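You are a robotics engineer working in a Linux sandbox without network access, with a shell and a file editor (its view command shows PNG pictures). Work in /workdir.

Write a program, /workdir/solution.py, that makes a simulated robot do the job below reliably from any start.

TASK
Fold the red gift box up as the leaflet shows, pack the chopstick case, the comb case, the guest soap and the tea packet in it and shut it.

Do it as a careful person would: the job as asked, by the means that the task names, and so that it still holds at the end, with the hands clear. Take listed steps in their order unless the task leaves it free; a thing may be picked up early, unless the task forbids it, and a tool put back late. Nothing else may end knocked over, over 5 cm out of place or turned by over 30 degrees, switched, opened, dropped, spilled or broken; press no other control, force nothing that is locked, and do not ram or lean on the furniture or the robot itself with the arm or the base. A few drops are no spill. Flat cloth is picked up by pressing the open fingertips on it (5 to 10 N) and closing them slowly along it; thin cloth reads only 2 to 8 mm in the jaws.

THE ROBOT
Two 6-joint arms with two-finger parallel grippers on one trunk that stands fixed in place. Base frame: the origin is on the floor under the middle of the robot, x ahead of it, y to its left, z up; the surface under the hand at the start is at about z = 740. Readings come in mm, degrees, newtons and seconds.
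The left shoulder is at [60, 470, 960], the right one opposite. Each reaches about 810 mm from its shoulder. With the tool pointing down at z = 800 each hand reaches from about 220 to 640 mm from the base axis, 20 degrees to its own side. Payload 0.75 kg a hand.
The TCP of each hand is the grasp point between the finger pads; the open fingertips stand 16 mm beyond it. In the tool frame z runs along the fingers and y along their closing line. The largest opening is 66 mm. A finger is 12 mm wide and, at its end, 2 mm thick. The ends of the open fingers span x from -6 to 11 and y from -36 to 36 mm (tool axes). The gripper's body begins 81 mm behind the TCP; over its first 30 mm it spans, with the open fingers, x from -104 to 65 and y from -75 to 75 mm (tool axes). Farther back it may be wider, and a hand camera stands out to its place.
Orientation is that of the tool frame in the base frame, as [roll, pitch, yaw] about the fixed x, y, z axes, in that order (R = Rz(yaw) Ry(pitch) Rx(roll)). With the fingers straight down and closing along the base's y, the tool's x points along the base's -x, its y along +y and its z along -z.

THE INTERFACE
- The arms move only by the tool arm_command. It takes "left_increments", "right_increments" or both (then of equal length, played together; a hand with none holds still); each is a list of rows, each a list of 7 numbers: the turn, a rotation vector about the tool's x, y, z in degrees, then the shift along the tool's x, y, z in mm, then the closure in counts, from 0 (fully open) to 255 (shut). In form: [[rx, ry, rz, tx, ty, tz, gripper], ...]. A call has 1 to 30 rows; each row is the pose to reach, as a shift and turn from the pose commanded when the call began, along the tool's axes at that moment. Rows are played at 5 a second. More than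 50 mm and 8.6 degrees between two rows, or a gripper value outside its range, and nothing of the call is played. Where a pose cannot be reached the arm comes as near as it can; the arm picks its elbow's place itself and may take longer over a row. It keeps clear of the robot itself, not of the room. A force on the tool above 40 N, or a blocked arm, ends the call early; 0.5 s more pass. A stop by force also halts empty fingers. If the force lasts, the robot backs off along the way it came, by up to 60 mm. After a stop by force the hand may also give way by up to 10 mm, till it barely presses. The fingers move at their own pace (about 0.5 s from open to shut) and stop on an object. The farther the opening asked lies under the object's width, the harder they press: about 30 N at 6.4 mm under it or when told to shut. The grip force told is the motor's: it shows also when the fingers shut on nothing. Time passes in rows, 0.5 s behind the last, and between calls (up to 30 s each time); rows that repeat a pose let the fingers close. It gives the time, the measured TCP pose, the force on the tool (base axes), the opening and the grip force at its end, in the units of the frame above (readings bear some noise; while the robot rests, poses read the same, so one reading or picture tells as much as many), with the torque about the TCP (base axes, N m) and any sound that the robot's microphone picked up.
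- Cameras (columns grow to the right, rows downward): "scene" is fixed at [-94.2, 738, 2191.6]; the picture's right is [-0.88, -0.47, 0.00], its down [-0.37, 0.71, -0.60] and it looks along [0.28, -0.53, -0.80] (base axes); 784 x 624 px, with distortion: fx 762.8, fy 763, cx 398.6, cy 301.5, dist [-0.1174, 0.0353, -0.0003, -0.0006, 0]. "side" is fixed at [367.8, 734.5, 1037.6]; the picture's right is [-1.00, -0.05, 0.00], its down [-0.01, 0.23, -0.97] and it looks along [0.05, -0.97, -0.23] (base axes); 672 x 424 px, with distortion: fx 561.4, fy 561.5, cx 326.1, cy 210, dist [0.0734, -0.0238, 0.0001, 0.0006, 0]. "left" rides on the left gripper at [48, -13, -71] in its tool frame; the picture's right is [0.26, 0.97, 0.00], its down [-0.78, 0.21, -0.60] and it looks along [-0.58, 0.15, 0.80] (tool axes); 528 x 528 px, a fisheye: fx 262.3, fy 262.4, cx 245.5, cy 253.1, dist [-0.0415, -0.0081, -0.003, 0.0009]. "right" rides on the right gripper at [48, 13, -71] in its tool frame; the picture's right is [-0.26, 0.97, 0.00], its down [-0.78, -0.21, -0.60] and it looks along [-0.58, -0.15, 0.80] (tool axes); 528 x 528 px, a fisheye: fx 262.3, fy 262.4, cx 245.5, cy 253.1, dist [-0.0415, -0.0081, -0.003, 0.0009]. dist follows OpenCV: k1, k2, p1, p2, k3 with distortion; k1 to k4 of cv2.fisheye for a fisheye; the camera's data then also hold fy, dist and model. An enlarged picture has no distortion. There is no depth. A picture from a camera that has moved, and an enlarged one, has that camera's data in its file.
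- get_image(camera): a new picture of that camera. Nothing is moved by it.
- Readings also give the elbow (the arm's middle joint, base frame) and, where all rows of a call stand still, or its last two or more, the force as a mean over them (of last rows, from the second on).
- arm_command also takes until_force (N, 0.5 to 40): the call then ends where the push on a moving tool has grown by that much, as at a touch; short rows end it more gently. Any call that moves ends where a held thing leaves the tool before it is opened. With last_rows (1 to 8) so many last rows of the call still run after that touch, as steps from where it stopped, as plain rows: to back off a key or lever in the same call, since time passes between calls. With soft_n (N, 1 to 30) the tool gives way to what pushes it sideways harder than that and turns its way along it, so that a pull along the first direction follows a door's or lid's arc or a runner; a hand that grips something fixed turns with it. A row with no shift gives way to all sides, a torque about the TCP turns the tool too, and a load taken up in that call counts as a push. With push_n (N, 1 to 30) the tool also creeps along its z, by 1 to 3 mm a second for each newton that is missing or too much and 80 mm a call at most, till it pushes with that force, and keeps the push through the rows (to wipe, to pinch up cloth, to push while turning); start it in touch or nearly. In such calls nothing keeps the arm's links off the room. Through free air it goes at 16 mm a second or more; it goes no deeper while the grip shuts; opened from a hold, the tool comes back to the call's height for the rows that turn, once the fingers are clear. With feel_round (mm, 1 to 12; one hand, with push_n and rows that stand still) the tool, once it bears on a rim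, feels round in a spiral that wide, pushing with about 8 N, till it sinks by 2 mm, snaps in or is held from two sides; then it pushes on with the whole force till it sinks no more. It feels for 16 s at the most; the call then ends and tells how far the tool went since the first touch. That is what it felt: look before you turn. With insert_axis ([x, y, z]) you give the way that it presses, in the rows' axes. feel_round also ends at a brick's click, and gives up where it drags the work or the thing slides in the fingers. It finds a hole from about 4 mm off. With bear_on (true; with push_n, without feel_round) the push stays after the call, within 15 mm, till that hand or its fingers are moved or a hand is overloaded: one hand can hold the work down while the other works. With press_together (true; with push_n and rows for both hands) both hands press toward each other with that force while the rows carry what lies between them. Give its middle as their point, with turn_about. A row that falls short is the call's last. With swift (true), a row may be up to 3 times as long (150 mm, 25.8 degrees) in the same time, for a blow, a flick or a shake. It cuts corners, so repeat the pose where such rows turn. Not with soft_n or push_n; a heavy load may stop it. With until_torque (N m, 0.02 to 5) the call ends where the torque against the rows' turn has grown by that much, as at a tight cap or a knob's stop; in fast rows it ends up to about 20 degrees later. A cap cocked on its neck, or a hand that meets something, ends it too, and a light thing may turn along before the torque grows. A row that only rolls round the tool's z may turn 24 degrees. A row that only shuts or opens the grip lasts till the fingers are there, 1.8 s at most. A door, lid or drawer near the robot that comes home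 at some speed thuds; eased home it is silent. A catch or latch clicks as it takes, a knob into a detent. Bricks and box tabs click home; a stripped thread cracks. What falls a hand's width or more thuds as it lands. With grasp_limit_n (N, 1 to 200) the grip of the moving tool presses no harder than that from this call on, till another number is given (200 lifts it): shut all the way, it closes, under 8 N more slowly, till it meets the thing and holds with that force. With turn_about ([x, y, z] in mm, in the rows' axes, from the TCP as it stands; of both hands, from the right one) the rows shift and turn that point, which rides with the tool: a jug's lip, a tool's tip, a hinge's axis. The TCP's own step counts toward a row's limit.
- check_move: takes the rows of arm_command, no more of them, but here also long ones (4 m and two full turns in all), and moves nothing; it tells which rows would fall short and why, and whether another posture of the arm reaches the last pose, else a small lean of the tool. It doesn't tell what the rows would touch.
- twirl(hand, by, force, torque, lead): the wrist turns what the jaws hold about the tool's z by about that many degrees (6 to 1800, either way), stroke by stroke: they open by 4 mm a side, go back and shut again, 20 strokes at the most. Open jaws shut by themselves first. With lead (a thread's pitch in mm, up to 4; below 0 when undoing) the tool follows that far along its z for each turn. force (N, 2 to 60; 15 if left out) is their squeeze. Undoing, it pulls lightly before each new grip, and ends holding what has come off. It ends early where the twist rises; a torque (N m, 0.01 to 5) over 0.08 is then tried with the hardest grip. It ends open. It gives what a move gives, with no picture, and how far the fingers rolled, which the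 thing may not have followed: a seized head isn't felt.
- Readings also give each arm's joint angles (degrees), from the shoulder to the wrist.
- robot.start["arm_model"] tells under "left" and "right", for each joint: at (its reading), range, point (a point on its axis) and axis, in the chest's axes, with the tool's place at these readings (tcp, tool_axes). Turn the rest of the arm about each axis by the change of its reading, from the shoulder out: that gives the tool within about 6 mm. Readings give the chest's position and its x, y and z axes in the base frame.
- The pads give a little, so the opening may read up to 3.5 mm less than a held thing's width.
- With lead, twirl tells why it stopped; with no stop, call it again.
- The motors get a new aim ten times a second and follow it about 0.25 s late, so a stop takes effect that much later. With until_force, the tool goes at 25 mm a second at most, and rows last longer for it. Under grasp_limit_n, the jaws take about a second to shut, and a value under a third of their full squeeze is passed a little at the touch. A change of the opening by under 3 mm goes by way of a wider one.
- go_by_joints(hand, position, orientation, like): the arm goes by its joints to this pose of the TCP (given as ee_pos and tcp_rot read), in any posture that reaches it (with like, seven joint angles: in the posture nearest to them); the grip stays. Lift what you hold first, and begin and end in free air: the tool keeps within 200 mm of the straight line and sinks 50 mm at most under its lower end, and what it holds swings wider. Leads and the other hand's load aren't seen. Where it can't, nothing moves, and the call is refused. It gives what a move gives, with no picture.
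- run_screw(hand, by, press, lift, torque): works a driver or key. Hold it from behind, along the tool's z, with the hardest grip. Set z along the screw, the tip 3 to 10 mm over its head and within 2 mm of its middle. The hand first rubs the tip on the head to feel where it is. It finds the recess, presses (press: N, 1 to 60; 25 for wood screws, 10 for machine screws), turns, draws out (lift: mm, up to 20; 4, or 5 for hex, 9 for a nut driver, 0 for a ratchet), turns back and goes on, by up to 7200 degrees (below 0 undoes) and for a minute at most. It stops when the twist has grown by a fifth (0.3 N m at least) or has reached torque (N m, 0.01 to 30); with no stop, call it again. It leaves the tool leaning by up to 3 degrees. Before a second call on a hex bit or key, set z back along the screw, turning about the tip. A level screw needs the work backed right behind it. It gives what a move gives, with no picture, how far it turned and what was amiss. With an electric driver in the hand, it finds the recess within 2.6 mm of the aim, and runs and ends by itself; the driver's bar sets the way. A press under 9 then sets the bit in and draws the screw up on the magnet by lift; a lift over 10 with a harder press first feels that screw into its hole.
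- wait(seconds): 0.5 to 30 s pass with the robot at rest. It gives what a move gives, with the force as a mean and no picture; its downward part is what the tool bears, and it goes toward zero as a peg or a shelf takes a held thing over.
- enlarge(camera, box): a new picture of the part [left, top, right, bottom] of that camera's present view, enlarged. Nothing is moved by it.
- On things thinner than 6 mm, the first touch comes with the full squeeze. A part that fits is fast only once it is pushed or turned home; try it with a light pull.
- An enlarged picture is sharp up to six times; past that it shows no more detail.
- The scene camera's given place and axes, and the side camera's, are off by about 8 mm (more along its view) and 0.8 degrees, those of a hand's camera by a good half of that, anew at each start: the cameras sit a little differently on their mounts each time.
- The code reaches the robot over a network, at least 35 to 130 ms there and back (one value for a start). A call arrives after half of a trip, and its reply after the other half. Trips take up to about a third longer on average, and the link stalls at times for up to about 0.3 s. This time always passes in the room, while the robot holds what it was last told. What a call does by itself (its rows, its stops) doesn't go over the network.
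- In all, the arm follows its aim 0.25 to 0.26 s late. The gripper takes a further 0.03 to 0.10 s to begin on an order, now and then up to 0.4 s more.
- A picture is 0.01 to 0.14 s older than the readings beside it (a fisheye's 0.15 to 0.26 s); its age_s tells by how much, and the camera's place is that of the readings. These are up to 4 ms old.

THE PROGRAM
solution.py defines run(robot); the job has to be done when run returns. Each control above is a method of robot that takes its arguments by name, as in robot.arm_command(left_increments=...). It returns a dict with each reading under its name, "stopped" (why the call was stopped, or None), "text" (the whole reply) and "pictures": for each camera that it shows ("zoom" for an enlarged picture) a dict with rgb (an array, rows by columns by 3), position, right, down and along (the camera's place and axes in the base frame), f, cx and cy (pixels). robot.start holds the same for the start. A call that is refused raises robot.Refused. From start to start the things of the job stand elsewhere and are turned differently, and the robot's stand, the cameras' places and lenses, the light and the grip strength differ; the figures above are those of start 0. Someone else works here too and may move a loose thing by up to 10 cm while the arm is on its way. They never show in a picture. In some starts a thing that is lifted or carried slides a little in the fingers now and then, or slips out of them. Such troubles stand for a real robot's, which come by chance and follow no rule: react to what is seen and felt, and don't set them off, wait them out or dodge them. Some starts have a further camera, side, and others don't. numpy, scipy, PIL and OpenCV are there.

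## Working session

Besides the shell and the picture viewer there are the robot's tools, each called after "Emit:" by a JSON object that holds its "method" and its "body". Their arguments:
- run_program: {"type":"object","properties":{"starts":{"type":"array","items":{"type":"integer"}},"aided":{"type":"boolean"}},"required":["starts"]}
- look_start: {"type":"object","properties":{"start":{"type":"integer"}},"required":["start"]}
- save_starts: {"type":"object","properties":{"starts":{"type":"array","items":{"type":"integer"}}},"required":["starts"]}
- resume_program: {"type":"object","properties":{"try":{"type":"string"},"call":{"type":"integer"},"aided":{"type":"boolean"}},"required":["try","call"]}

Start 0 reads:
clock: 0.0
left_ee_pos: [350.5, 33.5, 1027.6]
left_tcp_rot: [179.2, -0.5, 179.7]
left_force: [0.3, -0.9, 0.5]
left_ft_torque: [0.02, -0.02, -0.02]
left_finger_gap: 65.9
left_gripper_force: 0.3
left_joint angles: [56.3, 39.6, 0.0, 36.2, 0.0, 105.2, 56.0]
left_elbow: [191.7, 272.5, 1152.9]
right_ee_pos: [352.2, -306.4, 1067.1]
right_tcp_rot: [-179.6, -0.7, -179.8]
right_force: [-1.4, 0.0, -0.3]
right_ft_torque: [0.0, 0.01, 0.03]
right_finger_gap: 66.2
right_gripper_force: 0.0
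right_joint angles: [29.2, -4.2, 0.0, 93.5, 0.0, 91.5, 29.0]
right_elbow: [93.4, -451.9, 1263.9]
chest position: [-0.2, 0.1, 960.0]
chest axes: [[1.0, 0.0, 0.0], [0.0, 1.0, 0.0], [0.0, 0.0, 1.0]]
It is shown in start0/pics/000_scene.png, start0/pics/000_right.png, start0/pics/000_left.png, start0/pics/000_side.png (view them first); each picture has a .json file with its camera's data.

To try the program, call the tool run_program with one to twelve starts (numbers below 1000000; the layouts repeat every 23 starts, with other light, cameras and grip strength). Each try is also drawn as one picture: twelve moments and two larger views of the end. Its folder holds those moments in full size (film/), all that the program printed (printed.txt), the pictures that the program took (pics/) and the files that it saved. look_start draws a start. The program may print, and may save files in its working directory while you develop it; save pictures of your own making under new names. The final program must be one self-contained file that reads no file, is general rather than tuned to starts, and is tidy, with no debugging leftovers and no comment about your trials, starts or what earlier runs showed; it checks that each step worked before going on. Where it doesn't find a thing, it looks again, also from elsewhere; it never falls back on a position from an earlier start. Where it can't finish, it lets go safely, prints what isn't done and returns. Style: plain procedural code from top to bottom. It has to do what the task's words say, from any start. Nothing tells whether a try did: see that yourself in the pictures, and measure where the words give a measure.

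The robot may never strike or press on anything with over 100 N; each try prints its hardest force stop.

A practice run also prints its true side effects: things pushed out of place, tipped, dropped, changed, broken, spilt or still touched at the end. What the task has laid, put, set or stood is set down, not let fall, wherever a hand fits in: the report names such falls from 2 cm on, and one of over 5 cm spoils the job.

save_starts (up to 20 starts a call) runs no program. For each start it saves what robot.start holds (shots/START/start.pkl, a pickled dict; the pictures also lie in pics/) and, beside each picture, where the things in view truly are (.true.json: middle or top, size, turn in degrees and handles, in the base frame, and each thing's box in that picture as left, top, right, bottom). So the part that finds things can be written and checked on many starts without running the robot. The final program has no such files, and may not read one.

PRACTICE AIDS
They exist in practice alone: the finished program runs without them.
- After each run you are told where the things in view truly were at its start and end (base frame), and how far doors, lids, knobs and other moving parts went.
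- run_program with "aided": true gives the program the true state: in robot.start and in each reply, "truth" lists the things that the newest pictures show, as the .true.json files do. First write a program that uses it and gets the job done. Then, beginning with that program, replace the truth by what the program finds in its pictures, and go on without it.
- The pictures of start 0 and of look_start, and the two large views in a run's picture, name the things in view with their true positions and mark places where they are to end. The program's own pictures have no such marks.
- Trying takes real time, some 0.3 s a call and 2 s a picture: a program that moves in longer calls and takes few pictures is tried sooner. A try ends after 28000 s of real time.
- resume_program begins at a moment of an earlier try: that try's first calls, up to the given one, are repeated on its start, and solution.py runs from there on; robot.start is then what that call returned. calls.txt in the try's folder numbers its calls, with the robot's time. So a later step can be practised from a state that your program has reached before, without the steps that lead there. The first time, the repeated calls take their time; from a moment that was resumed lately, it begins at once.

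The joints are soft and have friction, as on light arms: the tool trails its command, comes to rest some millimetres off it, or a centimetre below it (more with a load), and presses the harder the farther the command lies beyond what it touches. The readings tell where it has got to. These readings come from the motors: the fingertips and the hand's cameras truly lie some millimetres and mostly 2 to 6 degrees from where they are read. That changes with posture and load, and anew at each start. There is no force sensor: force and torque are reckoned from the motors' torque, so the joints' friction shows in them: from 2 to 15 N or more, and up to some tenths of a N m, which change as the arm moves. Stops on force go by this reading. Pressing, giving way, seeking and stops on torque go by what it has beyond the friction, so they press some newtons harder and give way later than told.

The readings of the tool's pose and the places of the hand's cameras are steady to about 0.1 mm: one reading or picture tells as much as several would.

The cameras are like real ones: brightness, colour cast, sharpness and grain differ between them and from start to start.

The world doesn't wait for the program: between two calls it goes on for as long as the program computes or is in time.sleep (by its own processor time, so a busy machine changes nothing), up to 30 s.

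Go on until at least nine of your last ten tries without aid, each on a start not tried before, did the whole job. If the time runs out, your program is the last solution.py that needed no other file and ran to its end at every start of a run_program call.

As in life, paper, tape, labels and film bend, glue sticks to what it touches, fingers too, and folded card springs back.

```bash
cd /workdir; ls -laR . | head -50; cat start0/pics/*.json; nproc; free -g; python3 -c "import cv2, scipy, numpy; print(cv2.__version__, scipy.__version__, numpy.__version__)"
```

```text
.:
total 16
drwxr-xr-x  4 agent agent 4096 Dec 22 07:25 .
drwxr-xr-x 22 root  root  4096 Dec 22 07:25 ..
drwxr-xr-x  2 agent agent 4096 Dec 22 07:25 pics
drwxr-xr-x  3 agent agent 4096 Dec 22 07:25 start0

./pics:
total 8
drwxr-xr-x 2 agent agent 4096 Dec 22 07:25 .
drwxr-xr-x 4 agent agent 4096 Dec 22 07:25 ..

./start0:
total 12
drwxr-xr-x 3 agent agent 4096 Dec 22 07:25 .
drwxr-xr-x 4 agent agent 4096 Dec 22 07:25 ..
drwxr-xr-x 2 agent agent 4096 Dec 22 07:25 pics

./start0/pics:
total 1580
drwxr-xr-x 2 agent agent   4096 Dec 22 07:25 .
drwxr-xr-x 3 agent agent   4096 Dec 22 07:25 ..
-rw-r--r-- 1 agent agent    269 Jan  1  1970 000_left.json
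-rw-r--r-- 1 agent agent 341463 Jan  1  1970 000_left.png
-rw-r--r-- 1 agent agent    275 Jan  1  1970 000_right.json
-rw-r--r-- 1 agent agent 332522 Jan  1  1970 000_right.png
-rw-r--r-- 1 agent agent    276 Jan  1  1970 000_scene.json
-rw-r--r-- 1 agent agent 569122 Jan  1  1970 000_scene.png
-rw-r--r-- 1 agent agent    274 Jan  1  1970 000_side.json
-rw-r--r-- 1 agent agent 342524 Jan  1  1970 000_side.png
{"position": [303.3, 19.1, 1098.8], "right": [-0.2503, 0.9681, 0.0153], "down": [0.7825, 0.193, 0.5919], "along": [0.57, 0.1602, -0.8058], "f": 262.3, "cx": 245.5, "cy": 253.1, "fy": 262.4, "dist": [-0.0415, -0.0081, -0.003, 0.0009], "model": "fisheye", "age_s": 0.186}{"position": [305.2, -292.9, 1137.6], "right": [0.253, 0.9675, -0.0107], "down": [0.7839, -0.1985, 0.5882], "along": [0.5669, -0.1572, -0.8086], "f": 262.3, "cx": 245.5, "cy": 253.1, "fy": 262.4, "dist": [-0.0415, -0.0081, -0.003, 0.0009], "model": "fisheye", "age_s": 0.209}{"position": [-94.2, 738.0, 2191.6], "right": [-0.8845, -0.4666, 0.0], "down": [-0.3739, 0.7088, -0.5981], "along": [0.2791, -0.529, -0.8014], "f": 762.8, "cx": 398.6, "cy": 301.5, "fy": 763.0, "dist": [-0.1174, 0.0353, -0.0003, -0.0006, 0], "model": "radial", "age_s": 0.096}{"position": [367.8, 734.5, 1037.6], "right": [-0.9986, -0.0525, 0.0], "down": [-0.012, 0.2283, -0.9735], "along": [0.0511, -0.9722, -0.2286], "f": 561.4, "cx": 326.1, "cy": 210.0, "fy": 561.5, "dist": [0.0734, -0.0238, 0.0001, 0.0006, 0], "model": "radial", "age_s": 0.091}2
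               total        used        free      shared  buff/cache   available
Mem:               3           0           3           0           0           3
Swap:              0           0           0
4.12.0 1.16.1 2.3.5
```

View /workdir/start0/pics/000_scene.png

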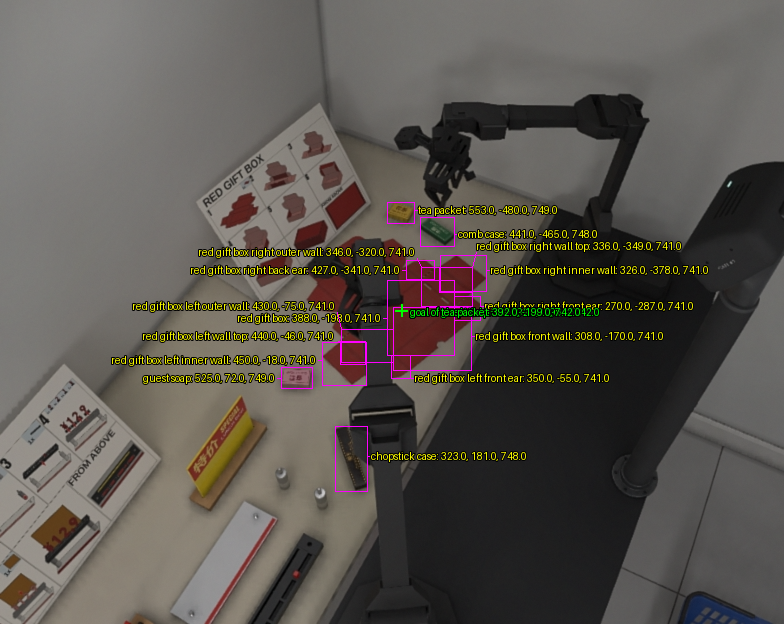

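View /workdir/start0/pics/000_right.png

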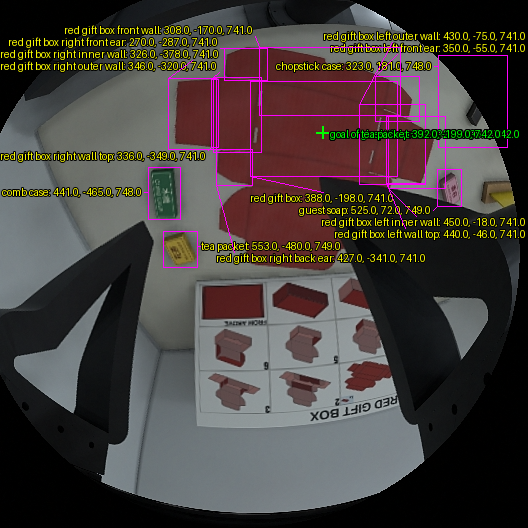

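View /workdir/start0/pics/000_left.png

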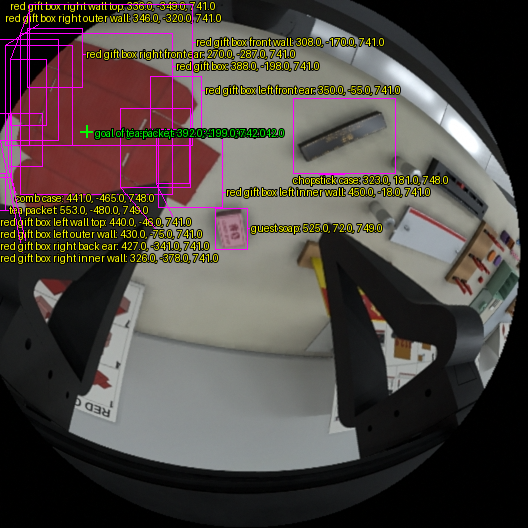

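View /workdir/start0/pics/000_side.png

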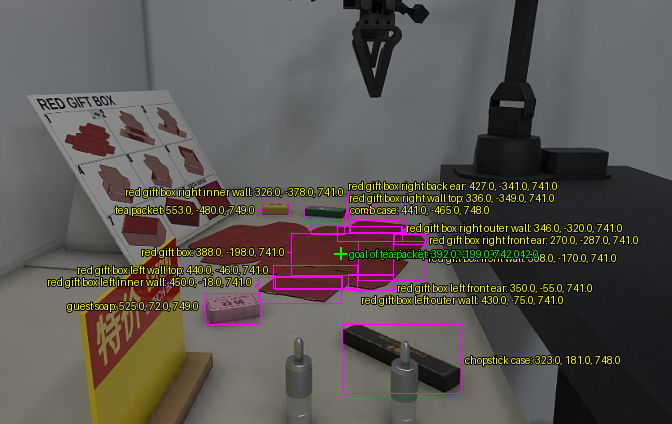

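Emit:
{"method": "save_starts", "body": {"starts": [0,1,2,3,4,5,6,7,8,9,10,11,12,13,14,15,16,17,18,19]}}

```text
shots/0: start.pkl, pics/000_scene.true.json, pics/000_right.true.json, pics/000_left.true.json, pics/000_side.true.json
shots/1: start.pkl, pics/000_scene.true.json, pics/000_right.true.json, pics/000_left.true.json, pics/000_side.true.json
shots/2: start.pkl, pics/000_scene.true.json, pics/000_right.true.json, pics/000_left.true.json, pics/000_side.true.json
shots/3: start.pkl, pics/000_scene.true.json, pics/000_right.true.json, pics/000_left.true.json, pics/000_side.true.json
shots/4: start.pkl, pics/000_scene.true.json, pics/000_right.true.json, pics/000_left.true.json, pics/000_side.true.json
shots/5: start.pkl, pics/000_scene.true.json, pics/000_right.true.json, pics/000_left.true.json, pics/000_side.true.json
shots/6: start.pkl, pics/000_scene.true.json, pics/000_right.true.json, pics/000_left.true.json, pics/000_side.true.json
shots/7: start.pkl, pics/000_scene.true.json, pics/000_right.true.json, pics/000_left.true.json, pics/000_side.true.json
shots/8: start.pkl, pics/000_scene.true.json, pics/000_right.true.json, pics/000_left.true.json, pics/000_side.true.json
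shots/9: start.pkl, pics/000_scene.true.json, pics/000_right.true.json, pics/000_left.true.json, pics/000_side.true.json
shots/10: start.pkl, pics/000_scene.true.json, pics/000_right.true.json, pics/000_left.true.json, pics/000_side.true.json
shots/11: start.pkl, pics/000_scene.true.json, pics/000_right.true.json, pics/000_left.true.json, pics/000_side.true.json
shots/12: start.pkl, pics/000_scene.true.json, pics/000_right.true.json, pics/000_left.true.json, pics/000_side.true.json
shots/13: start.pkl, pics/000_scene.true.json, pics/000_right.true.json, pics/000_left.true.json, pics/000_side.true.json
shots/14: start.pkl, pics/000_scene.true.json, pics/000_right.true.json, pics/000_left.true.json, pics/000_side.true.json
shots/15: start.pkl, pics/000_scene.true.json, pics/000_right.true.json, pics/000_left.true.json, pics/000_side.true.json
shots/16: start.pkl, pics/000_scene.true.json, pics/000_right.true.json, pics/000_left.true.json, pics/000_side.true.json
shots/17: start.pkl, pics/000_scene.true.json, pics/000_right.true.json, pics/000_left.true.json, pics/000_side.true.json
shots/18: start.pkl, pics/000_scene.true.json, pics/000_right.true.json, pics/000_left.true.json, pics/000_side.true.json
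shots/19: start.pkl, pics/000_scene.true.json, pics/000_right.true.json, pics/000_left.true.json, pics/000_side.true.json
```

Emit:
{"method": "save_starts", "body": {"starts": [20,21,22]}}

```text
shots/20: start.pkl, pics/000_scene.true.json, pics/000_right.true.json, pics/000_left.true.json, pics/000_side.true.json
shots/21: start.pkl, pics/000_scene.true.json, pics/000_right.true.json, pics/000_left.true.json, pics/000_side.true.json
shots/22: start.pkl, pics/000_scene.true.json, pics/000_right.true.json, pics/000_left.true.json, pics/000_side.true.json
```

```bash
cd /workdir; ls -R shots/0; cat shots/0/pics/000_right.true.json; echo; python3 -c "
import pickle
d=pickle.load(open('shots/0/start.pkl','rb'))
for k,v in d.items():
    if k=='pictures':
        for c,p in v.items(): print(c,{a:(b.shape if a=='rgb' else b) for a,b in p.items()})
    else: print(k,':',v)
"
```

```text
shots/0:
pics
start.pkl

shots/0/pics:
000_left.json
000_left.png
000_left.true.json
000_right.json
000_right.png
000_right.true.json
000_scene.json
000_scene.png
000_scene.true.json
000_side.json
000_side.png
000_side.true.json
{"time_s": 0.0, "things": [{"name": "red gift box", "centre": [388.0, -198.0, 741.0], "size": [201.0, 112.0, 2.0], "yaw": -109.0, "tilt": 0, "foot_top_z": [740.0, 742.0], "box": [250, 81, 397, 176]}, {"name": "chopstick case", "centre": [323.0, 181.0, 748.0], "size": [140.0, 26.0, 17.0], "yaw": -43.0, "tilt": 0, "foot_top_z": [740.0, 757.0], "box": [438, 55, 507, 147]}, {"name": "red gift box inside", "top": [392.0, -199.0, 742.0], "size": [162.0, 86.0], "yaw": -109.0}, {"name": "comb case", "centre": [441.0, -465.0, 748.0], "size": [85.0, 36.0, 16.0], "yaw": -15.0, "tilt": 0, "foot_top_z": [740.0, 756.0], "box": [148, 167, 180, 219]}, {"name": "guest soap", "centre":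 [525.0, 72.0, 749.0], "size": [62.0, 40.0, 18.0], "yaw": 24.0, "tilt": 0, "foot_top_z": [740.0, 758.0], "box": [437, 169, 461, 206]}, {"name": "tea packet", "centre": [553.0, -480.0, 749.0], "size": [58.0, 42.0, 18.0], "yaw": -177.0, "tilt": 0, "foot_top_z": [740.0, 758.0], "box": [163, 231, 197, 267]}, {"name": "red gift box left front ear", "centre": [350.0, -55.0, 741.0], "handles": [[360.0, -37.0, 741.0]], "moves": "turns", "axis": [0.95, -0.32, 0.0], "pivot": [340.0, -77.0, 741.0], "now": -0.0, "shut_open": [90.0, 0.0], "box": [375, 76, 419, 121]}, {"name": "red gift box left inner wall", "centre": [450.0, -18.0, 741.0], "handles": [[457.0, 2.0, 741.0]], "moves": "turns", "axis": [0.95, -0.32, 0.0], "pivot": [441.0, -44.0, 741.0], "now": 0.0, "shut_open": [90.0, 0.0], "box": [388, 116, 445, 188]}, {"name": "red gift box left wall top", "centre": [440.0, -46.0, 741.0], "moves": "turns", "axis": [0.95, -0.32, 0.0], "pivot": [439.0, -49.0, 741.0], "now": 0.0, "shut_open": [90.0, 0.0], "box": [386, 116, 425, 183]}, {"name": "red gift box left outer wall", "centre": [430.0, -75.0, 741.0], "moves": "turns", "axis": [0.95, -0.32, 0.0], "pivot": [421.0, -102.0, 741.0], "now": 0.0, "shut_open": [90.0, 0.0], "box": [359, 104, 425, 184]}, {"name": "red gift box right outer wall", "centre": [346.0, -320.0, 741.0], "moves": "turns", "axis": [-0.95, 0.32, 0.0], "pivot": [355.0, -293.0, 741.0], "now": 0.0, "shut_open": [90.0, 0.0], "box": [213, 77, 261, 152]}, {"name": "red gift box right wall top", "centre": [336.0, -349.0, 741.0], "moves": "turns", "axis": [-0.95, 0.32, 0.0], "pivot": [337.0, -347.0, 741.0], "now": 0.0, "shut_open": [90.0, 0.0], "box": [211, 79, 218, 147]}, {"name": "red gift box right inner wall", "centre": [326.0, -378.0, 741.0], "handles": [[320.0, -397.0, 741.0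]], "moves": "turns", "axis": [-0.95, 0.32, 0.0], "pivot": [335.0, -352.0, 741.0], "now": 0.0, "shut_open": [90.0, 0.0], "box": [168, 78, 216, 149]}, {"name": "red gift box right back ear", "centre": [427.0, -341.0, 741.0], "handles": [[417.0, -358.0, 741.0]], "moves": "turns", "axis": [-0.95, 0.32, 0.0], "pivot": [437.0, -318.0, 741.0], "now": 0.0, "shut_open": [90.0, 0.0], "box": [216, 149, 252, 185]}, {"name": "red gift box right front ear", "centre": [270.0, -287.0, 741.0], "handles": [[267.0, -307.0, 741.0]], "moves": "turns", "axis": [-0.95, 0.32, 0.0], "pivot": [276.0, -263.0, 741.0], "now": -0.0, "shut_open": [90.0, 0.0], "box": [224, 48, 267, 80]}, {"name": "red gift box front wall", "centre": [308.0, -170.0, 741.0], "moves": "turns", "axis": [0.32, 0.95, 0.0], "pivot": [335.0, -180.0, 741.0], "now": 0.0, "shut_open": [90.0, 0.0], "box": [259, 47, 400, 115]}]}
stopped : None
text : clock: 0.0
left_ee_pos: [350.5, 33.5, 1027.6]
left_tcp_rot: [179.2, -0.5, 179.7]
left_force: [0.3, -0.9, 0.5]
left_ft_torque: [0.02, -0.02, -0.02]
left_finger_gap: 65.9
left_gripper_force: 0.3
left_joint angles: [56.3, 39.6, 0.0, 36.2, 0.0, 105.2, 56.0]
left_elbow: [191.7, 272.5, 1152.9]
right_ee_pos: [352.2, -306.4, 1067.1]
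right_tcp_rot: [-179.6, -0.7, -179.8]
right_force: [-1.4, 0.0, -0.3]
right_ft_torque: [0.0, 0.01, 0.03]
right_finger_gap: 66.2
right_gripper_force: 0.0
right_joint angles: [29.2, -4.2, 0.0, 93.5, 0.0, 91.5, 29.0]
right_elbow: [93.4, -451.9, 1263.9]
chest position: [-0.2, 0.1, 960.0]
chest axes: [[1.0, 0.0, 0.0], [0.0, 1.0, 0.0], [0.0, 0.0, 1.0]]
clock : 0.0
left_ee_pos : [350.5, 33.5, 1027.6]
left_tcp_rot : [179.2, -0.5, 179.7]
left_force : [0.3, -0.9, 0.5]
left_ft_torque : [0.02, -0.02, -0.02]
left_finger_gap : 65.9
left_gripper_force : 0.3
left_joint angles : [56.3, 39.6, 0.0, 36.2, 0.0, 105.2, 56.0]
left_elbow : [191.7, 272.5, 1152.9]
right_ee_pos : [352.2, -306.4, 1067.1]
right_tcp_rot : [-179.6, -0.7, -179.8]
right_force : [-1.4, 0.0, -0.3]
right_ft_torque : [0.0, 0.01, 0.03]
right_finger_gap : 66.2
right_gripper_force : 0.0
right_joint angles : [29.2, -4.2, 0.0, 93.5, 0.0, 91.5, 29.0]
right_elbow : [93.4, -451.9, 1263.9]
chest position : [-0.2, 0.1, 960.0]
chest axes : [[1.0, 0.0, 0.0], [0.0, 1.0, 0.0], [0.0, 0.0, 1.0]]
scene {'position': array([ -94.2,  738. , 2191.6]), 'right': array([-0.8845, -0.4666,  0.    ]), 'down': array([-0.3739,  0.7088, -0.5981]), 'along': array([ 0.2791, -0.529 , -0.8014]), 'f': 762.8, 'cx': 398.6, 'cy': 301.5, 'fy': 763.0, 'dist': array([-0.1174,  0.0353, -0.0003, -0.0006,  0.    ]), 'model': 'radial', 'age_s': 0.096, 'rgb': (624, 784, 3)}
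right {'position': array([ 305.2, -292.9, 1137.6]), 'right': array([ 0.253 ,  0.9675, -0.0107]), 'down': array([ 0.7839, -0.1985,  0.5882]), 'along': array([ 0.5669, -0.1572, -0.8086]), 'f': 262.3, 'cx': 245.5, 'cy': 253.1, 'fy': 262.4, 'dist': array([-0.0415, -0.0081, -0.003 ,  0.0009]), 'model': 'fisheye', 'age_s': 0.209, 'rgb': (528, 528, 3)}
left {'position': array([ 303.3,   19.1, 1098.8]), 'right': array([-0.2503,  0.9681,  0.0153]), 'down': array([0.7825, 0.193 , 0.5919]), 'along': array([ 0.57  ,  0.1602, -0.8058]), 'f': 262.3, 'cx': 245.5, 'cy': 253.1, 'fy': 262.4, 'dist': array([-0.0415, -0.0081, -0.003 ,  0.0009]), 'model': 'fisheye', 'age_s': 0.186, 'rgb': (528, 528, 3)}
side {'position': array([ 367.8,  734.5, 1037.6]), 'right': array([-0.9986, -0.0525,  0.    ]), 'down': array([-0.012 ,  0.2283, -0.9735]), 'along': array([ 0.0511, -0.9722, -0.2286]), 'f': 561.4, 'cx': 326.1, 'cy': 210.0, 'fy': 561.5, 'dist': array([ 0.0734, -0.0238,  0.0001,  0.0006,  0.    ]), 'model': 'radial', 'age_s': 0.091, 'rgb': (424, 672, 3)}
arm_model : {'left': {'at': [56.33, 39.58, 0.0, 36.16, 0.05, 105.25, 55.96], 'range': [[-175.0, 175.0], [-104.0, 70.0], [0.0, 0.0], [2.0, 178.0], [-175.0, 175.0], [-105.0, 126.0], [-175.0, 175.0]], 'point': [[60.0, 470.0, -48.1], [60.0, 470.0, 0.0], [60.0, 470.0, 0.0], [191.4, 272.7, 193.3], [298.9, 111.4, 242.6], [352.6, 30.7, 267.2], [351.5, 32.2, 162.5]], 'axis': [[0.0, 0.0, -1.0], [0.8322, 0.5544, 0.0], [0.0, 0.0, 0.0], [0.8322, 0.5544, 0.0], [-0.5373, 0.8066, -0.2463], [0.8324, 0.5542, -0.0008], [0.0102, -0.0139, 0.9999]], 'slides': [False, False, False, False, False, False, False], 'tcp': [350.6, 33.5, 67.5], 'tool_axes': [[-0.9999, 0.0058, 0.0095], [0.0059, 0.9999, 0.0139], [-0.0094, 0.0139, -0.9999]]}, 'right': {'at': [29.22, -4.16, 0.0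, 93.54, -0.01, 91.46, 29.02], 'range': [[-175.0, 175.0], [-104.0, 70.0], [0.0, 0.0], [2.0, 178.0], [-175.0, 175.0], [-105.0, 126.0], [-175.0, 175.0]], 'point': [[60.0, -470.0, -48.0], [60.0, -470.0, 0.0], [60.0, -470.0, 0.0], [92.9, -451.6, 303.5], [267.4, -354.0, 305.7], [354.7, -305.2, 306.7], [353.3, -305.9, 202.0]], 'axis': [[0.0, 0.0, 1.0], [-0.4882, 0.8727, 0.0], [0.0, 0.0, 0.0], [-0.4882, 0.8727, 0.0], [0.8727, 0.4882, 0.0107], [-0.4882, 0.8727, -0.0002], [-0.0128, -0.0074, -0.9999]], 'slides': [False, False, False, False, False, False, False], 'tcp': [352.2, -306.6, 107.0], 'tool_axes': [[-0.9999, -0.0027, 0.0121], [-0.0028, 1.0, -0.0074], [-0.012, -0.0074, -0.9999]]}}
```

```bash
cd /workdir; python3 -c "
import json,glob,pickle
for s in range(23):
    th={}
    for f in glob.glob(f'shots/{s}/pics/*.true.json'):
        for t in json.load(open(f))['things']: th[t['name']]=t
    d=pickle.load(open(f'shots/{s}/start.pkl','rb'))
    print(s, list(d['pictures'].keys()), d['left_ee_pos'], d['right_ee_pos'], d['chest position'])
    for n in ['red gift box','chopstick case','comb case','guest soap','tea packet']:
        t=th.get(n)
        print('    ',n, t and (t['centre'],t['size'],t['yaw']))
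    print('    ', [n for n in th if n not in ['red gift box','chopstick case','comb case','guest soap','tea packet'] and not n.startswith('red gift box')])
"
python3 -c "
from PIL import Image
import pickle
ims=[Image.fromarray(pickle.load(open(f'/workdir/shots/{s}/start.pkl','rb'))['pictures']['scene']['rgb']) for s in range(23)]
for k in range(0,23,6):
    W=Image.new('RGB',(784*3,624*2))
    for i,im in enumerate(ims[k:k+6]): W.paste(im,((i%3)*784,(i//3)*624))
    W.save(f'/workdir/pics/scenes{k}.png')
"
```

```text
0 ['scene', 'right', 'left', 'side'] [350.5, 33.5, 1027.6] [352.2, -306.4, 1067.1] [-0.2, 0.1, 960.0]
     red gift box ([388.0, -198.0, 741.0], [201.0, 112.0, 2.0], -109.0)
     chopstick case ([323.0, 181.0, 748.0], [140.0, 26.0, 17.0], -43.0)
     comb case ([441.0, -465.0, 748.0], [85.0, 36.0, 16.0], -15.0)
     guest soap ([525.0, 72.0, 749.0], [62.0, 40.0, 18.0], 24.0)
     tea packet ([553.0, -480.0, 749.0], [58.0, 42.0, 18.0], -177.0)
     []
1 ['scene', 'right', 'left', 'side'] [350.0, 30.5, 998.5] [398.4, -352.9, 1004.9] [-0.1, 0.0, 959.9]
     red gift box ([371.0, -160.0, 741.0], [201.0, 112.0, 2.0], -95.0)
     chopstick case ([406.0, 178.0, 748.0], [140.0, 26.0, 17.0], -20.0)
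     comb case ([572.0, -459.0, 748.0], [85.0, 36.0, 16.0], -76.0)
     guest soap ([341.0, 293.0, 749.0], [62.0, 40.0, 18.0], 175.0)
     tea packet ([559.0, -361.0, 749.0], [58.0, 42.0, 18.0], 176.0)
     []
2 ['scene', 'right', 'left', 'side'] [287.1, 5.1, 943.2] [440.9, -381.1, 1034.7] [-0.2, 0.1, 959.9]
     red gift box ([402.0, -102.0, 741.0], [201.0, 112.0, 2.0], -127.0)
     chopstick case ([324.0, 193.0, 748.0], [140.0, 26.0, 17.0], 54.0)
     comb case ([300.0, -528.0, 748.0], [85.0, 36.0, 16.0], -64.0)
     guest soap ([502.0, 108.0, 751.0], [62.0, 40.0, 18.0], 73.0)
     tea packet ([413.0, -440.0, 749.0], [58.0, 42.0, 18.0], -32.0)
     []
3 ['scene', 'right', 'left', 'side'] [345.8, 64.9, 984.3] [335.2, -248.5, 1064.2] [0.1, 0.0, 959.9]
     red gift box ([354.0, -122.0, 741.0], [201.0, 112.0, 2.0], -61.0)
     chopstick case ([342.0, 250.0, 748.0], [140.0, 26.0, 17.0], -51.0)
     comb case ([422.0, -419.0, 748.0], [85.0, 36.0, 16.0], 14.0)
     guest soap ([521.0, 156.0, 749.0], [62.0, 40.0, 18.0], 93.0)
     tea packet ([587.0, -398.0, 749.0], [58.0, 42.0, 18.0], -158.0)
     []
4 ['scene', 'right', 'left', 'side'] [287.6, 18.6, 1063.9] [437.3, -376.1, 1007.3] [0.0, 0.1, 960.0]
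     red gift box ([374.0, -106.0, 741.0], [201.0, 112.0, 2.0], -63.0)
     chopstick case ([261.0, 217.0, 748.0], [140.0, 26.0, 17.0], -87.0)
     comb case ([298.0, -530.0, 748.0], [85.0, 36.0, 16.0], 37.0)
     guest soap ([610.0, 84.0, 750.0], [62.0, 40.0, 18.0], -140.0)
     tea packet ([474.0, -404.0, 749.0], [58.0, 42.0, 18.0], 13.0)
     []
5 ['scene', 'right', 'left', 'side'] [350.9, 30.1, 999.5] [408.9, -288.6, 1036.0] [0.1, 0.0, 960.2]
     red gift box ([363.0, -113.0, 741.0], [201.0, 112.0, 2.0], -100.0)
     chopstick case ([397.0, 193.0, 748.0], [140.0, 26.0, 17.0], -157.0)
     comb case ([296.0, -409.0, 748.0], [85.0, 36.0, 16.0], 105.0)
     guest soap ([406.0, 285.0, 749.0], [62.0, 40.0, 18.0], -149.0)
     tea packet ([441.0, -380.0, 749.0], [58.0, 42.0, 18.0], 24.0)
     []
6 ['scene', 'right', 'left', 'side'] [350.1, 34.2, 970.1] [346.3, -232.2, 1018.5] [-0.1, 0.0, 960.0]
     red gift box ([325.0, -95.0, 741.0], [201.0, 112.0, 2.0], -87.0)
     chopstick case ([380.0, 208.0, 748.0], [140.0, 26.0, 17.0], 61.0)
     comb case ([463.0, -514.0, 748.0], [85.0, 36.0, 16.0], -70.0)
     guest soap ([544.0, 100.0, 749.0], [62.0, 40.0, 18.0], -96.0)
     tea packet ([552.0, -351.0, 749.0], [58.0, 42.0, 18.0], 0.0)
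     []
7 ['scene', 'right', 'left', 'side'] [287.2, 25.0, 1069.1] [469.4, -291.1, 971.3] [0.1, 0.1, 960.1]
     red gift box ([345.0, -85.0, 741.0], [201.0, 112.0, 2.0], -60.0)
     chopstick case ([396.0, 224.0, 748.0], [140.0, 26.0, 17.0], -7.0)
     comb case ([282.0, -401.0, 748.0], [85.0, 36.0, 16.0], 115.0)
     guest soap ([518.0, 134.0, 750.0], [62.0, 40.0, 18.0], -48.0)
     tea packet ([459.0, -384.0, 749.0], [58.0, 42.0, 18.0], -99.0)
     []
8 ['scene', 'right', 'left', 'side'] [283.2, 52.6, 1059.6] [348.7, -229.8, 1013.7] [-0.0, 0.0, 960.2]
     red gift box ([406.0, -130.0, 741.0], [201.0, 112.0, 2.0], -122.0)
     chopstick case ([602.0, 90.0, 748.0], [140.0, 26.0, 17.0], 145.0)
     comb case ([362.0, -393.0, 748.0], [85.0, 36.0, 16.0], 77.0)
     guest soap ([455.0, 140.0, 749.0], [62.0, 40.0, 18.0], 112.0)
     tea packet ([682.0, -351.0, 749.0], [58.0, 42.0, 18.0], -167.0)
     []
9 ['scene', 'right', 'left', 'side'] [286.8, 24.6, 1044.1] [381.3, -354.8, 1024.1] [0.1, 0.1, 959.8]
     red gift box ([362.0, -110.0, 741.0], [201.0, 112.0, 2.0], -92.0)
     chopstick case ([322.0, 215.0, 748.0], [140.0, 26.0, 17.0], -45.0)
     comb case ([309.0, -510.0, 748.0], [85.0, 36.0, 16.0], -144.0)
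     guest soap ([538.0, 106.0, 749.0], [62.0, 40.0, 18.0], 88.0)
     tea packet ([552.0, -375.0, 749.0], [58.0, 42.0, 18.0], 98.0)
     []
10 ['scene', 'right', 'left', 'side'] [344.0, 76.9, 999.3] [359.6, -273.8, 1028.6] [0.1, -0.0, 959.9]
     red gift box ([369.0, -85.0, 741.0], [201.0, 112.0, 2.0], -68.0)
     chopstick case ([326.0, 253.0, 748.0], [140.0, 26.0, 17.0], 1.0)
     comb case ([400.0, -446.0, 748.0], [85.0, 36.0, 16.0], -134.0)
     guest soap ([592.0, 150.0, 749.0], [62.0, 40.0, 18.0], 95.0)
     tea packet ([592.0, -260.0, 749.0], [58.0, 42.0, 18.0], 35.0)
     []
11 ['scene', 'right', 'left', 'side'] [279.6, 70.0, 1048.1] [427.4, -295.8, 976.4] [0.0, 0.0, 960.2]
     red gift box ([340.0, -68.0, 741.0], [201.0, 112.0, 2.0], -114.0)
     chopstick case ([393.0, 214.0, 748.0], [140.0, 26.0, 17.0], -62.0)
     comb case ([331.0, -492.0, 748.0], [85.0, 36.0, 16.0], -78.0)
     guest soap ([554.0, 142.0, 749.0], [62.0, 40.0, 18.0], 100.0)
     tea packet ([572.0, -325.0, 749.0], [58.0, 42.0, 18.0], 171.0)
     []
12 ['scene', 'right', 'left', 'side'] [348.2, 51.4, 965.4] [450.7, -339.8, 1011.6] [-0.1, -0.0, 960.1]
     red gift box ([349.0, -140.0, 741.0], [201.0, 112.0, 2.0], -58.0)
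     chopstick case ([331.0, 254.0, 748.0], [140.0, 26.0, 17.0], -126.0)
     comb case ([529.0, -472.0, 748.0], [85.0, 36.0, 16.0], 103.0)
     guest soap ([525.0, 131.0, 749.0], [62.0, 40.0, 18.0], 24.0)
     tea packet ([389.0, -413.0, 749.0], [58.0, 42.0, 18.0], 62.0)
     []
13 ['scene', 'right', 'left', 'side'] [288.0, 12.7, 1049.7] [402.2, -323.5, 1025.1] [0.1, -0.0, 959.9]
     red gift box ([344.0, -84.0, 741.0], [201.0, 112.0, 2.0], -98.0)
     chopstick case ([555.0, 127.0, 748.0], [140.0, 26.0, 17.0], -126.0)
     comb case ([496.0, -406.0, 748.0], [85.0, 36.0, 16.0], 89.0)
     guest soap ([390.0, 191.0, 749.0], [62.0, 40.0, 18.0], -110.0)
     tea packet ([288.0, -428.0, 749.0], [58.0, 42.0, 18.0], 141.0)
     []
14 ['scene', 'right', 'left', 'side'] [350.2, 39.2, 1022.9] [396.4, -403.7, 1029.4] [-0.1, 0.0, 960.0]
     red gift box ([356.0, -157.0, 741.0], [201.0, 112.0, 2.0], -120.0)
     chopstick case ([342.0, 232.0, 748.0], [140.0, 26.0, 17.0], 162.0)
     comb case ([288.0, -518.0, 748.0], [85.0, 36.0, 16.0], 76.0)
     guest soap ([573.0, 113.0, 749.0], [62.0, 40.0, 18.0], -30.0)
     tea packet ([578.0, -415.0, 749.0], [58.0, 42.0, 18.0], 36.0)
     []
15 ['scene', 'right', 'left', 'side'] [347.2, 58.7, 992.8] [373.4, -273.9, 968.2] [0.0, -0.1, 960.0]
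     red gift box ([353.0, -89.0, 741.0], [201.0, 112.0, 2.0], -117.0)
     chopstick case ([365.0, 226.0, 748.0], [140.0, 26.0, 17.0], -161.0)
     comb case ([396.0, -340.0, 748.0], [85.0, 36.0, 16.0], -140.0)
     guest soap ([584.0, 107.0, 749.0], [62.0, 40.0, 18.0], -59.0)
     tea packet ([587.0, -325.0, 749.0], [58.0, 42.0, 18.0], -44.0)
     []
16 ['scene', 'right', 'left', 'side'] [346.7, 62.0, 990.7] [395.4, -413.7, 1045.0] [0.1, -0.1, 959.9]
     red gift box ([351.0, -118.0, 741.0], [201.0, 112.0, 2.0], -98.0)
     chopstick case ([579.0, 137.0, 748.0], [140.0, 26.0, 17.0], -126.0)
     comb case ([437.0, -411.0, 748.0], [85.0, 36.0, 16.0], 9.0)
     guest soap ([293.0, 176.0, 749.0], [62.0, 40.0, 18.0], 155.0)
     tea packet ([473.0, -508.0, 749.0], [58.0, 42.0, 18.0], 62.0)
     []
17 ['scene', 'right', 'left', 'side'] [398.6, 119.8, 965.3] [400.2, -222.8, 1007.1] [-0.1, -0.0, 960.2]
     red gift box ([377.0, -44.0, 741.0], [201.0, 112.0, 2.0], -111.0)
     chopstick case ([419.0, 248.0, 748.0], [140.0, 26.0, 17.0], -123.0)
     comb case ([341.0, -398.0, 748.0], [85.0, 36.0, 16.0], -85.0)
     guest soap ([535.0, 134.0, 749.0], [62.0, 40.0, 18.0], -54.0)
     tea packet ([544.0, -312.0, 749.0], [58.0, 42.0, 18.0], 7.0)
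     []
18 ['scene', 'right', 'left', 'side'] [350.7, 30.4, 1031.2] [405.7, -309.7, 1062.7] [-0.0, -0.0, 959.9]
     red gift box ([355.0, -90.0, 741.0], [201.0, 112.0, 2.0], -119.0)
     chopstick case ([388.0, 246.0, 748.0], [140.0, 26.0, 17.0], 0.0)
     comb case ([558.0, -391.0, 748.0], [85.0, 36.0, 16.0], 171.0)
     guest soap ([577.0, 145.0, 749.0], [62.0, 40.0, 18.0], -137.0)
     tea packet ([335.0, -456.0, 749.0], [58.0, 42.0, 18.0], -17.0)
     []
19 ['scene', 'right', 'left', 'side'] [347.2, 55.0, 976.9] [426.2, -420.7, 980.1] [-0.0, -0.0, 960.2]
     red gift box ([340.0, -159.0, 741.0], [201.0, 112.0, 2.0], -112.0)
     chopstick case ([463.0, 164.0, 748.0], [140.0, 26.0, 17.0], -68.0)
     comb case ([558.0, -307.0, 750.0], [85.0, 36.0, 16.0], 17.0)
     guest soap ([601.0, 106.0, 749.0], [62.0, 40.0, 18.0], 36.0)
     tea packet ([585.0, -427.0, 749.0], [58.0, 42.0, 18.0], -54.0)
     []
20 ['scene', 'right', 'left', 'side'] [287.3, 22.9, 1073.7] [424.2, -307.5, 985.1] [0.0, 0.1, 959.9]
     red gift box ([368.0, -181.0, 741.0], [201.0, 112.0, 2.0], -103.0)
     chopstick case ([363.0, 216.0, 748.0], [140.0, 26.0, 17.0], 136.0)
     comb case ([435.0, -442.0, 748.0], [85.0, 36.0, 16.0], -139.0)
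     guest soap ([604.0, 91.0, 749.0], [62.0, 40.0, 18.0], -6.0)
     tea packet ([589.0, -301.0, 751.0], [58.0, 42.0, 18.0], -154.0)
     []
21 ['scene', 'right', 'left', 'side'] [287.1, 18.9, 1046.2] [414.2, -375.4, 985.6] [0.1, -0.1, 960.1]
     red gift box ([362.0, -182.0, 741.0], [201.0, 112.0, 2.0], -57.0)
     chopstick case ([386.0, 152.0, 748.0], [140.0, 26.0, 17.0], 177.0)
     comb case ([308.0, -419.0, 748.0], [85.0, 36.0, 16.0], -32.0)
     guest soap ([333.0, 262.0, 749.0], [62.0, 40.0, 18.0], -5.0)
     tea packet ([590.0, -396.0, 749.0], [58.0, 42.0, 18.0], 65.0)
     []
22 ['scene', 'right', 'left', 'side'] [351.0, 25.9, 984.2] [404.0, -268.8, 1042.3] [-0.1, 0.0, 960.0]
     red gift box ([370.0, -95.0, 741.0], [201.0, 112.0, 2.0], -59.0)
     chopstick case ([339.0, 176.0, 748.0], [140.0, 26.0, 17.0], 7.0)
     comb case ([590.0, -310.0, 748.0], [85.0, 36.0, 16.0], -53.0)
     guest soap ([451.0, 260.0, 749.0], [62.0, 40.0, 18.0], -89.0)
     tea packet ([350.0, -512.0, 749.0], [58.0, 42.0, 18.0], 3.0)
     []
```

View /workdir/pics/scenes0.png

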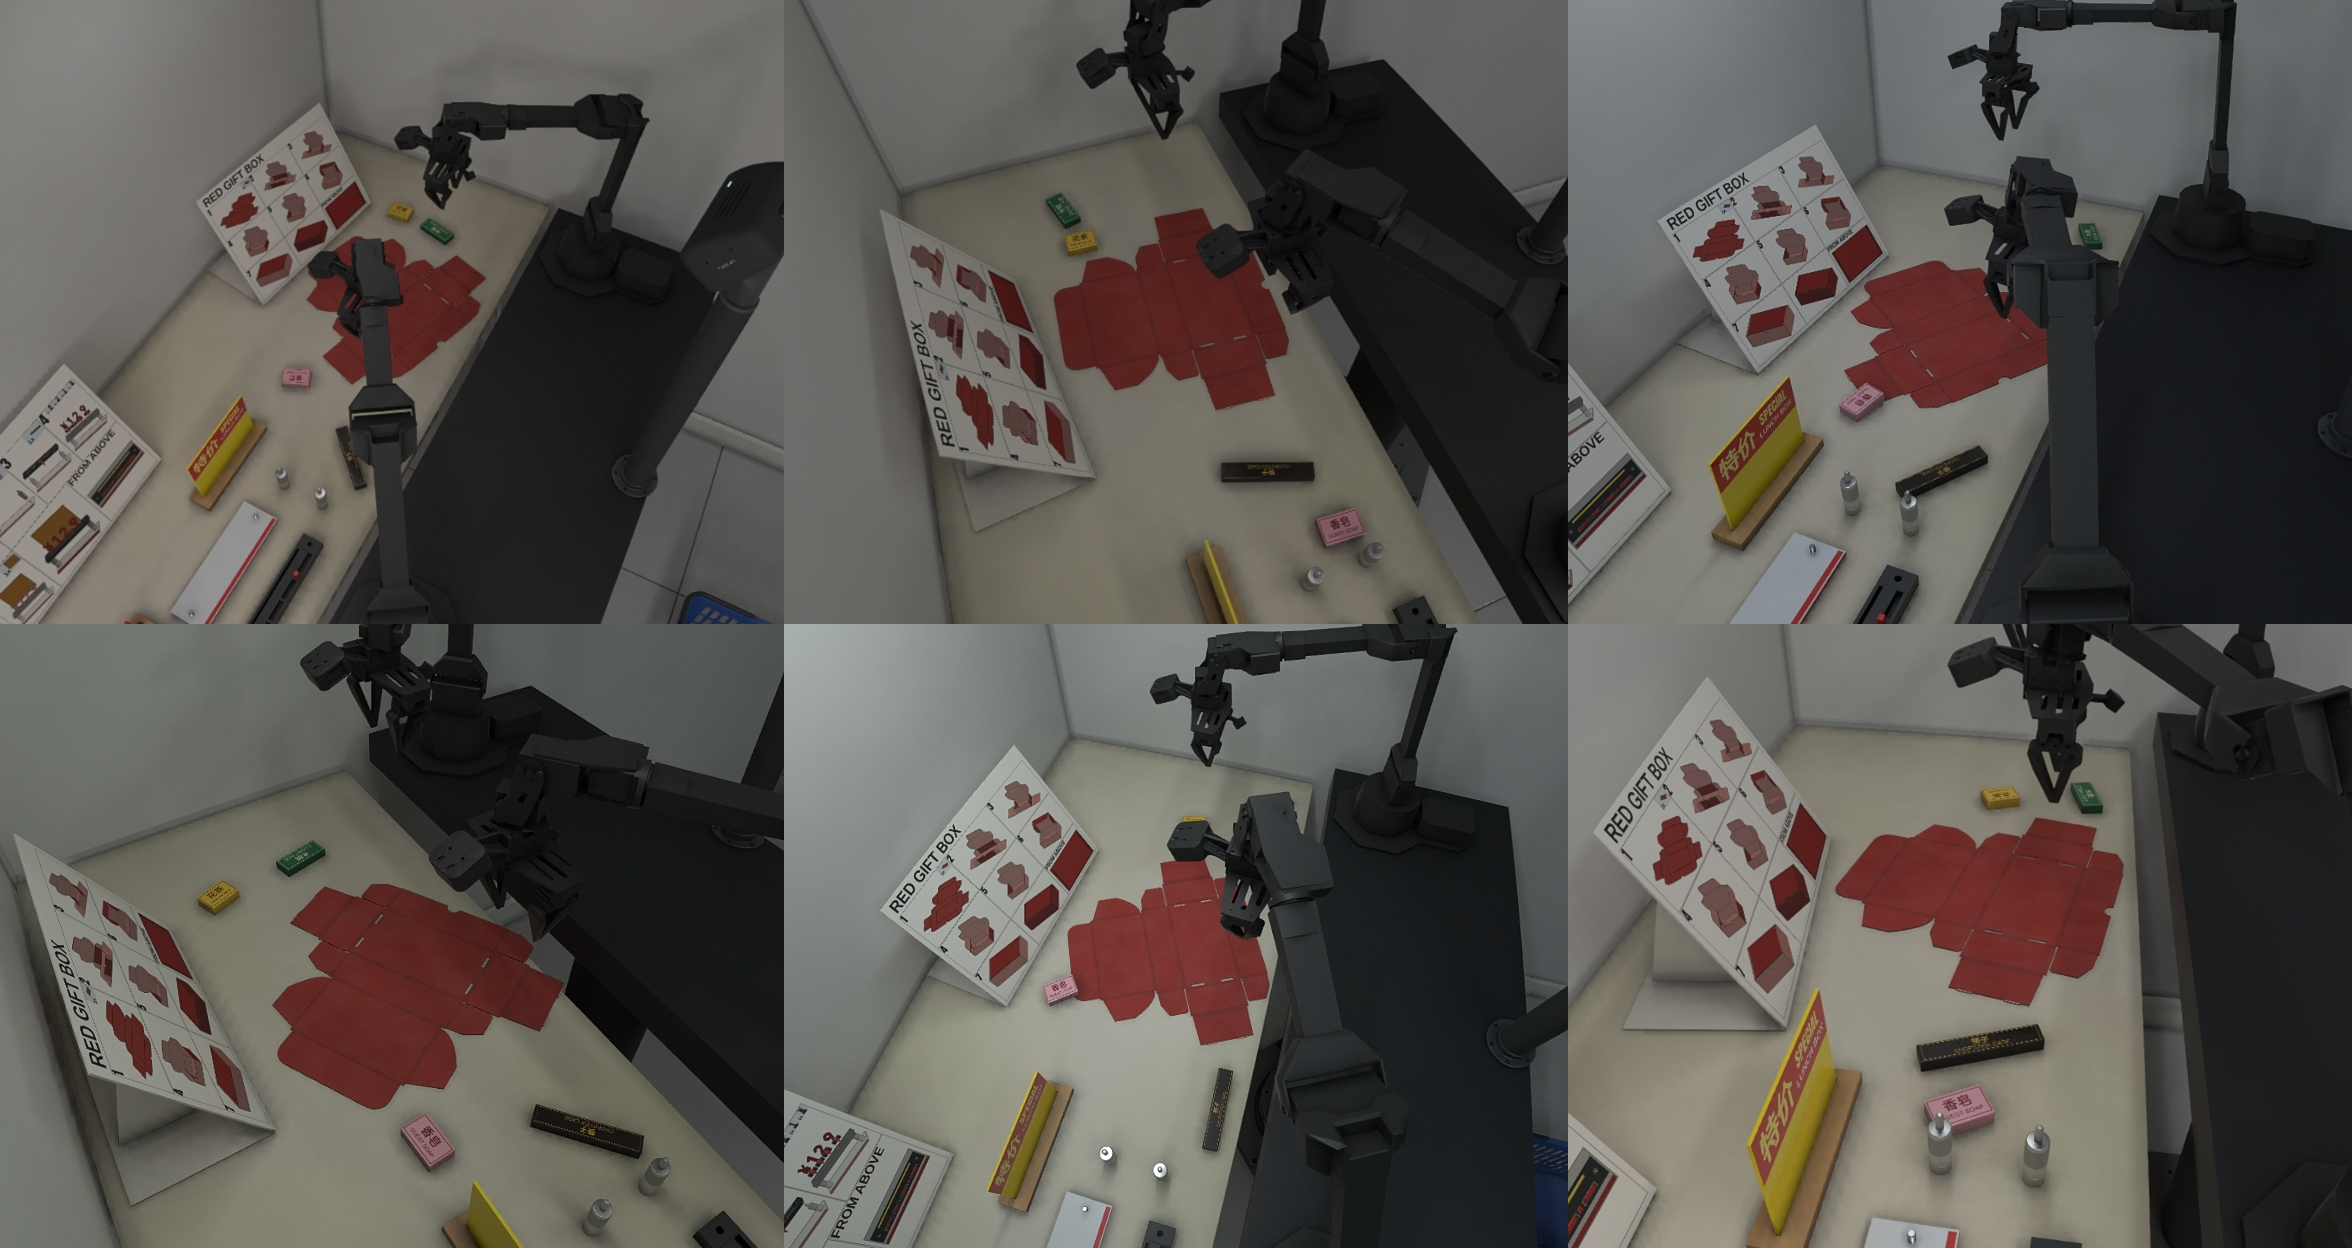

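```bash
cd /workdir; cat > solution.py <<'EOF'
import numpy as np
def run(robot):
    print(robot.enlarge(camera="scene", box=[190,95,380,310])["text"])
    print(robot.enlarge(camera="right", box=[185,270,420,435])["text"])
    for r in range(3):
        for c in range(3):
            x0=190+c*62; y0=275+r*45
            robot.enlarge(camera="right", box=[x0,y0,x0+88,y0+66])
    robot.enlarge(camera="side", box=[20,80,250,280])
EOF
```

```text
(no output)
```

Emit:
{"method": "run_program", "body": {"starts": [0], "aided": true}}

```text
start 0: the program ran to its end; ended at 1 s after 12 calls; force stops 0; side effects: none; picture: runs/003_start0/film.png
truly, at the start (base frame, mm): red gift box middle [388.0, -198.0, 741.0], turned -109.0 degrees; chopstick case middle [323.0, 181.0, 748.0], turned -43.0 degrees; red gift box inside top [392.0, -199.0, 742.0], turned -109.0 degrees; comb case middle [441.0, -465.0, 748.0], turned -15.0 degrees; guest soap middle [525.0, 72.0, 749.0], turned 24.0 degrees; tea packet middle [553.0, -480.0, 749.0], turned -177.0 degrees; red gift box left front ear middle [350.0, -55.0, 741.0], turned to -0.0 degrees (shut 90.0, open 0.0); red gift box left inner wall middle [450.0, -18.0, 741.0], turned to 0.0 degrees (shut 90.0, open 0.0); red gift box left wall top middle [440.0, -46.0, 741.0], turned to 0.0 degrees (shut 90.0, open 0.0); red gift box left outer wall middle [430.0, -75.0, 741.0], turned to 0.0 degrees (shut 90.0, open 0.0); red gift box right outer wall middle [346.0, -320.0, 741.0], turned to 0.0 degrees (shut 90.0, open 0.0); red gift box right wall top middle [336.0, -349.0, 741.0], turned to 0.0 degrees (shut 90.0, open 0.0); red gift box right inner wall middle [326.0, -378.0, 741.0], turned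 to 0.0 degrees (shut 90.0, open 0.0); red gift box right back ear middle [427.0, -341.0, 741.0], turned to 0.0 degrees (shut 90.0, open 0.0); red gift box right front ear middle [270.0, -287.0, 741.0], turned to -0.0 degrees (shut 90.0, open 0.0); red gift box front wall middle [308.0, -170.0, 741.0], turned to 0.0 degrees (shut 90.0, open 0.0)
truly, at the end (base frame, mm): red gift box middle [388.0, -198.0, 741.0], turned -109.0 degrees; chopstick case middle [323.0, 181.0, 748.0], turned -43.0 degrees; red gift box inside top [392.0, -199.0, 742.0], turned -109.0 degrees; comb case middle [441.0, -465.0, 748.0], turned -15.0 degrees; guest soap middle [525.0, 72.0, 749.0], turned 24.0 degrees; tea packet middle [553.0, -480.0, 749.0], turned -177.0 degrees; red gift box left front ear middle [350.0, -55.0, 741.0], turned to -0.0 degrees (shut 90.0, open 0.0); red gift box left inner wall middle [450.0, -18.0, 741.0], turned to 0.0 degrees (shut 90.0, open 0.0); red gift box left wall top middle [440.0, -46.0, 741.0], turned to 0.0 degrees (shut 90.0, open 0.0); red gift box left outer wall middle [430.0, -75.0, 741.0], turned to 0.0 degrees (shut 90.0, open 0.0); red gift box right outer wall middle [346.0, -320.0, 741.0], turned to 0.0 degrees (shut 90.0, open 0.0); red gift box right wall top middle [336.0, -349.0, 741.0], turned to 0.0 degrees (shut 90.0, open 0.0); red gift box right inner wall middle [326.0, -378.0, 741.0], turned to 0.0 degrees (shut 90.0, open 0.0); red gift box right back ear middle [427.0, -341.0, 741.0], turned to 0.0 degrees (shut 90.0, open 0.0); red gift box right front ear middle [270.0, -287.0, 741.0], turned to -0.0 degrees (shut 90.0, open 0.0); red gift box front wall middle [308.0, -170.0, 741.0], turned to 0.0 degrees (shut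 90.0, open 0.0)
truly, parts that move: red gift box left front ear turns from 90 (shut) to 0 (open) degrees: -0 at the start, -0 to -0 on the way, -0 at the end; red gift box left inner wall turns from 90 (shut) to 0 (open) degrees: 0 at the start, 0 to 0 on the way, 0 at the end; red gift box left wall top turns from 90 (shut) to 0 (open) degrees: 0 at the start, 0 to 0 on the way, 0 at the end; red gift box left outer wall turns from 90 (shut) to 0 (open) degrees: 0 at the start, 0 to 0 on the way, 0 at the end; red gift box right outer wall turns from 90 (shut) to 0 (open) degrees: 0 at the start, 0 to 0 on the way, 0 at the end; red gift box right wall top turns from 90 (shut) to 0 (open) degrees: 0 at the start, 0 to 0 on the way, 0 at the end; red gift box right inner wall turns from 90 (shut) to 0 (open) degrees: 0 at the start, 0 to 0 on the way, 0 at the end; red gift box right back ear turns from 90 (shut) to 0 (open) degrees: 0 at the start, 0 to 0 on the way, 0 at the end
2.88 times; it has an f, cx and cy of its own
1.43 times; it has an f, cx and cy of its own
```

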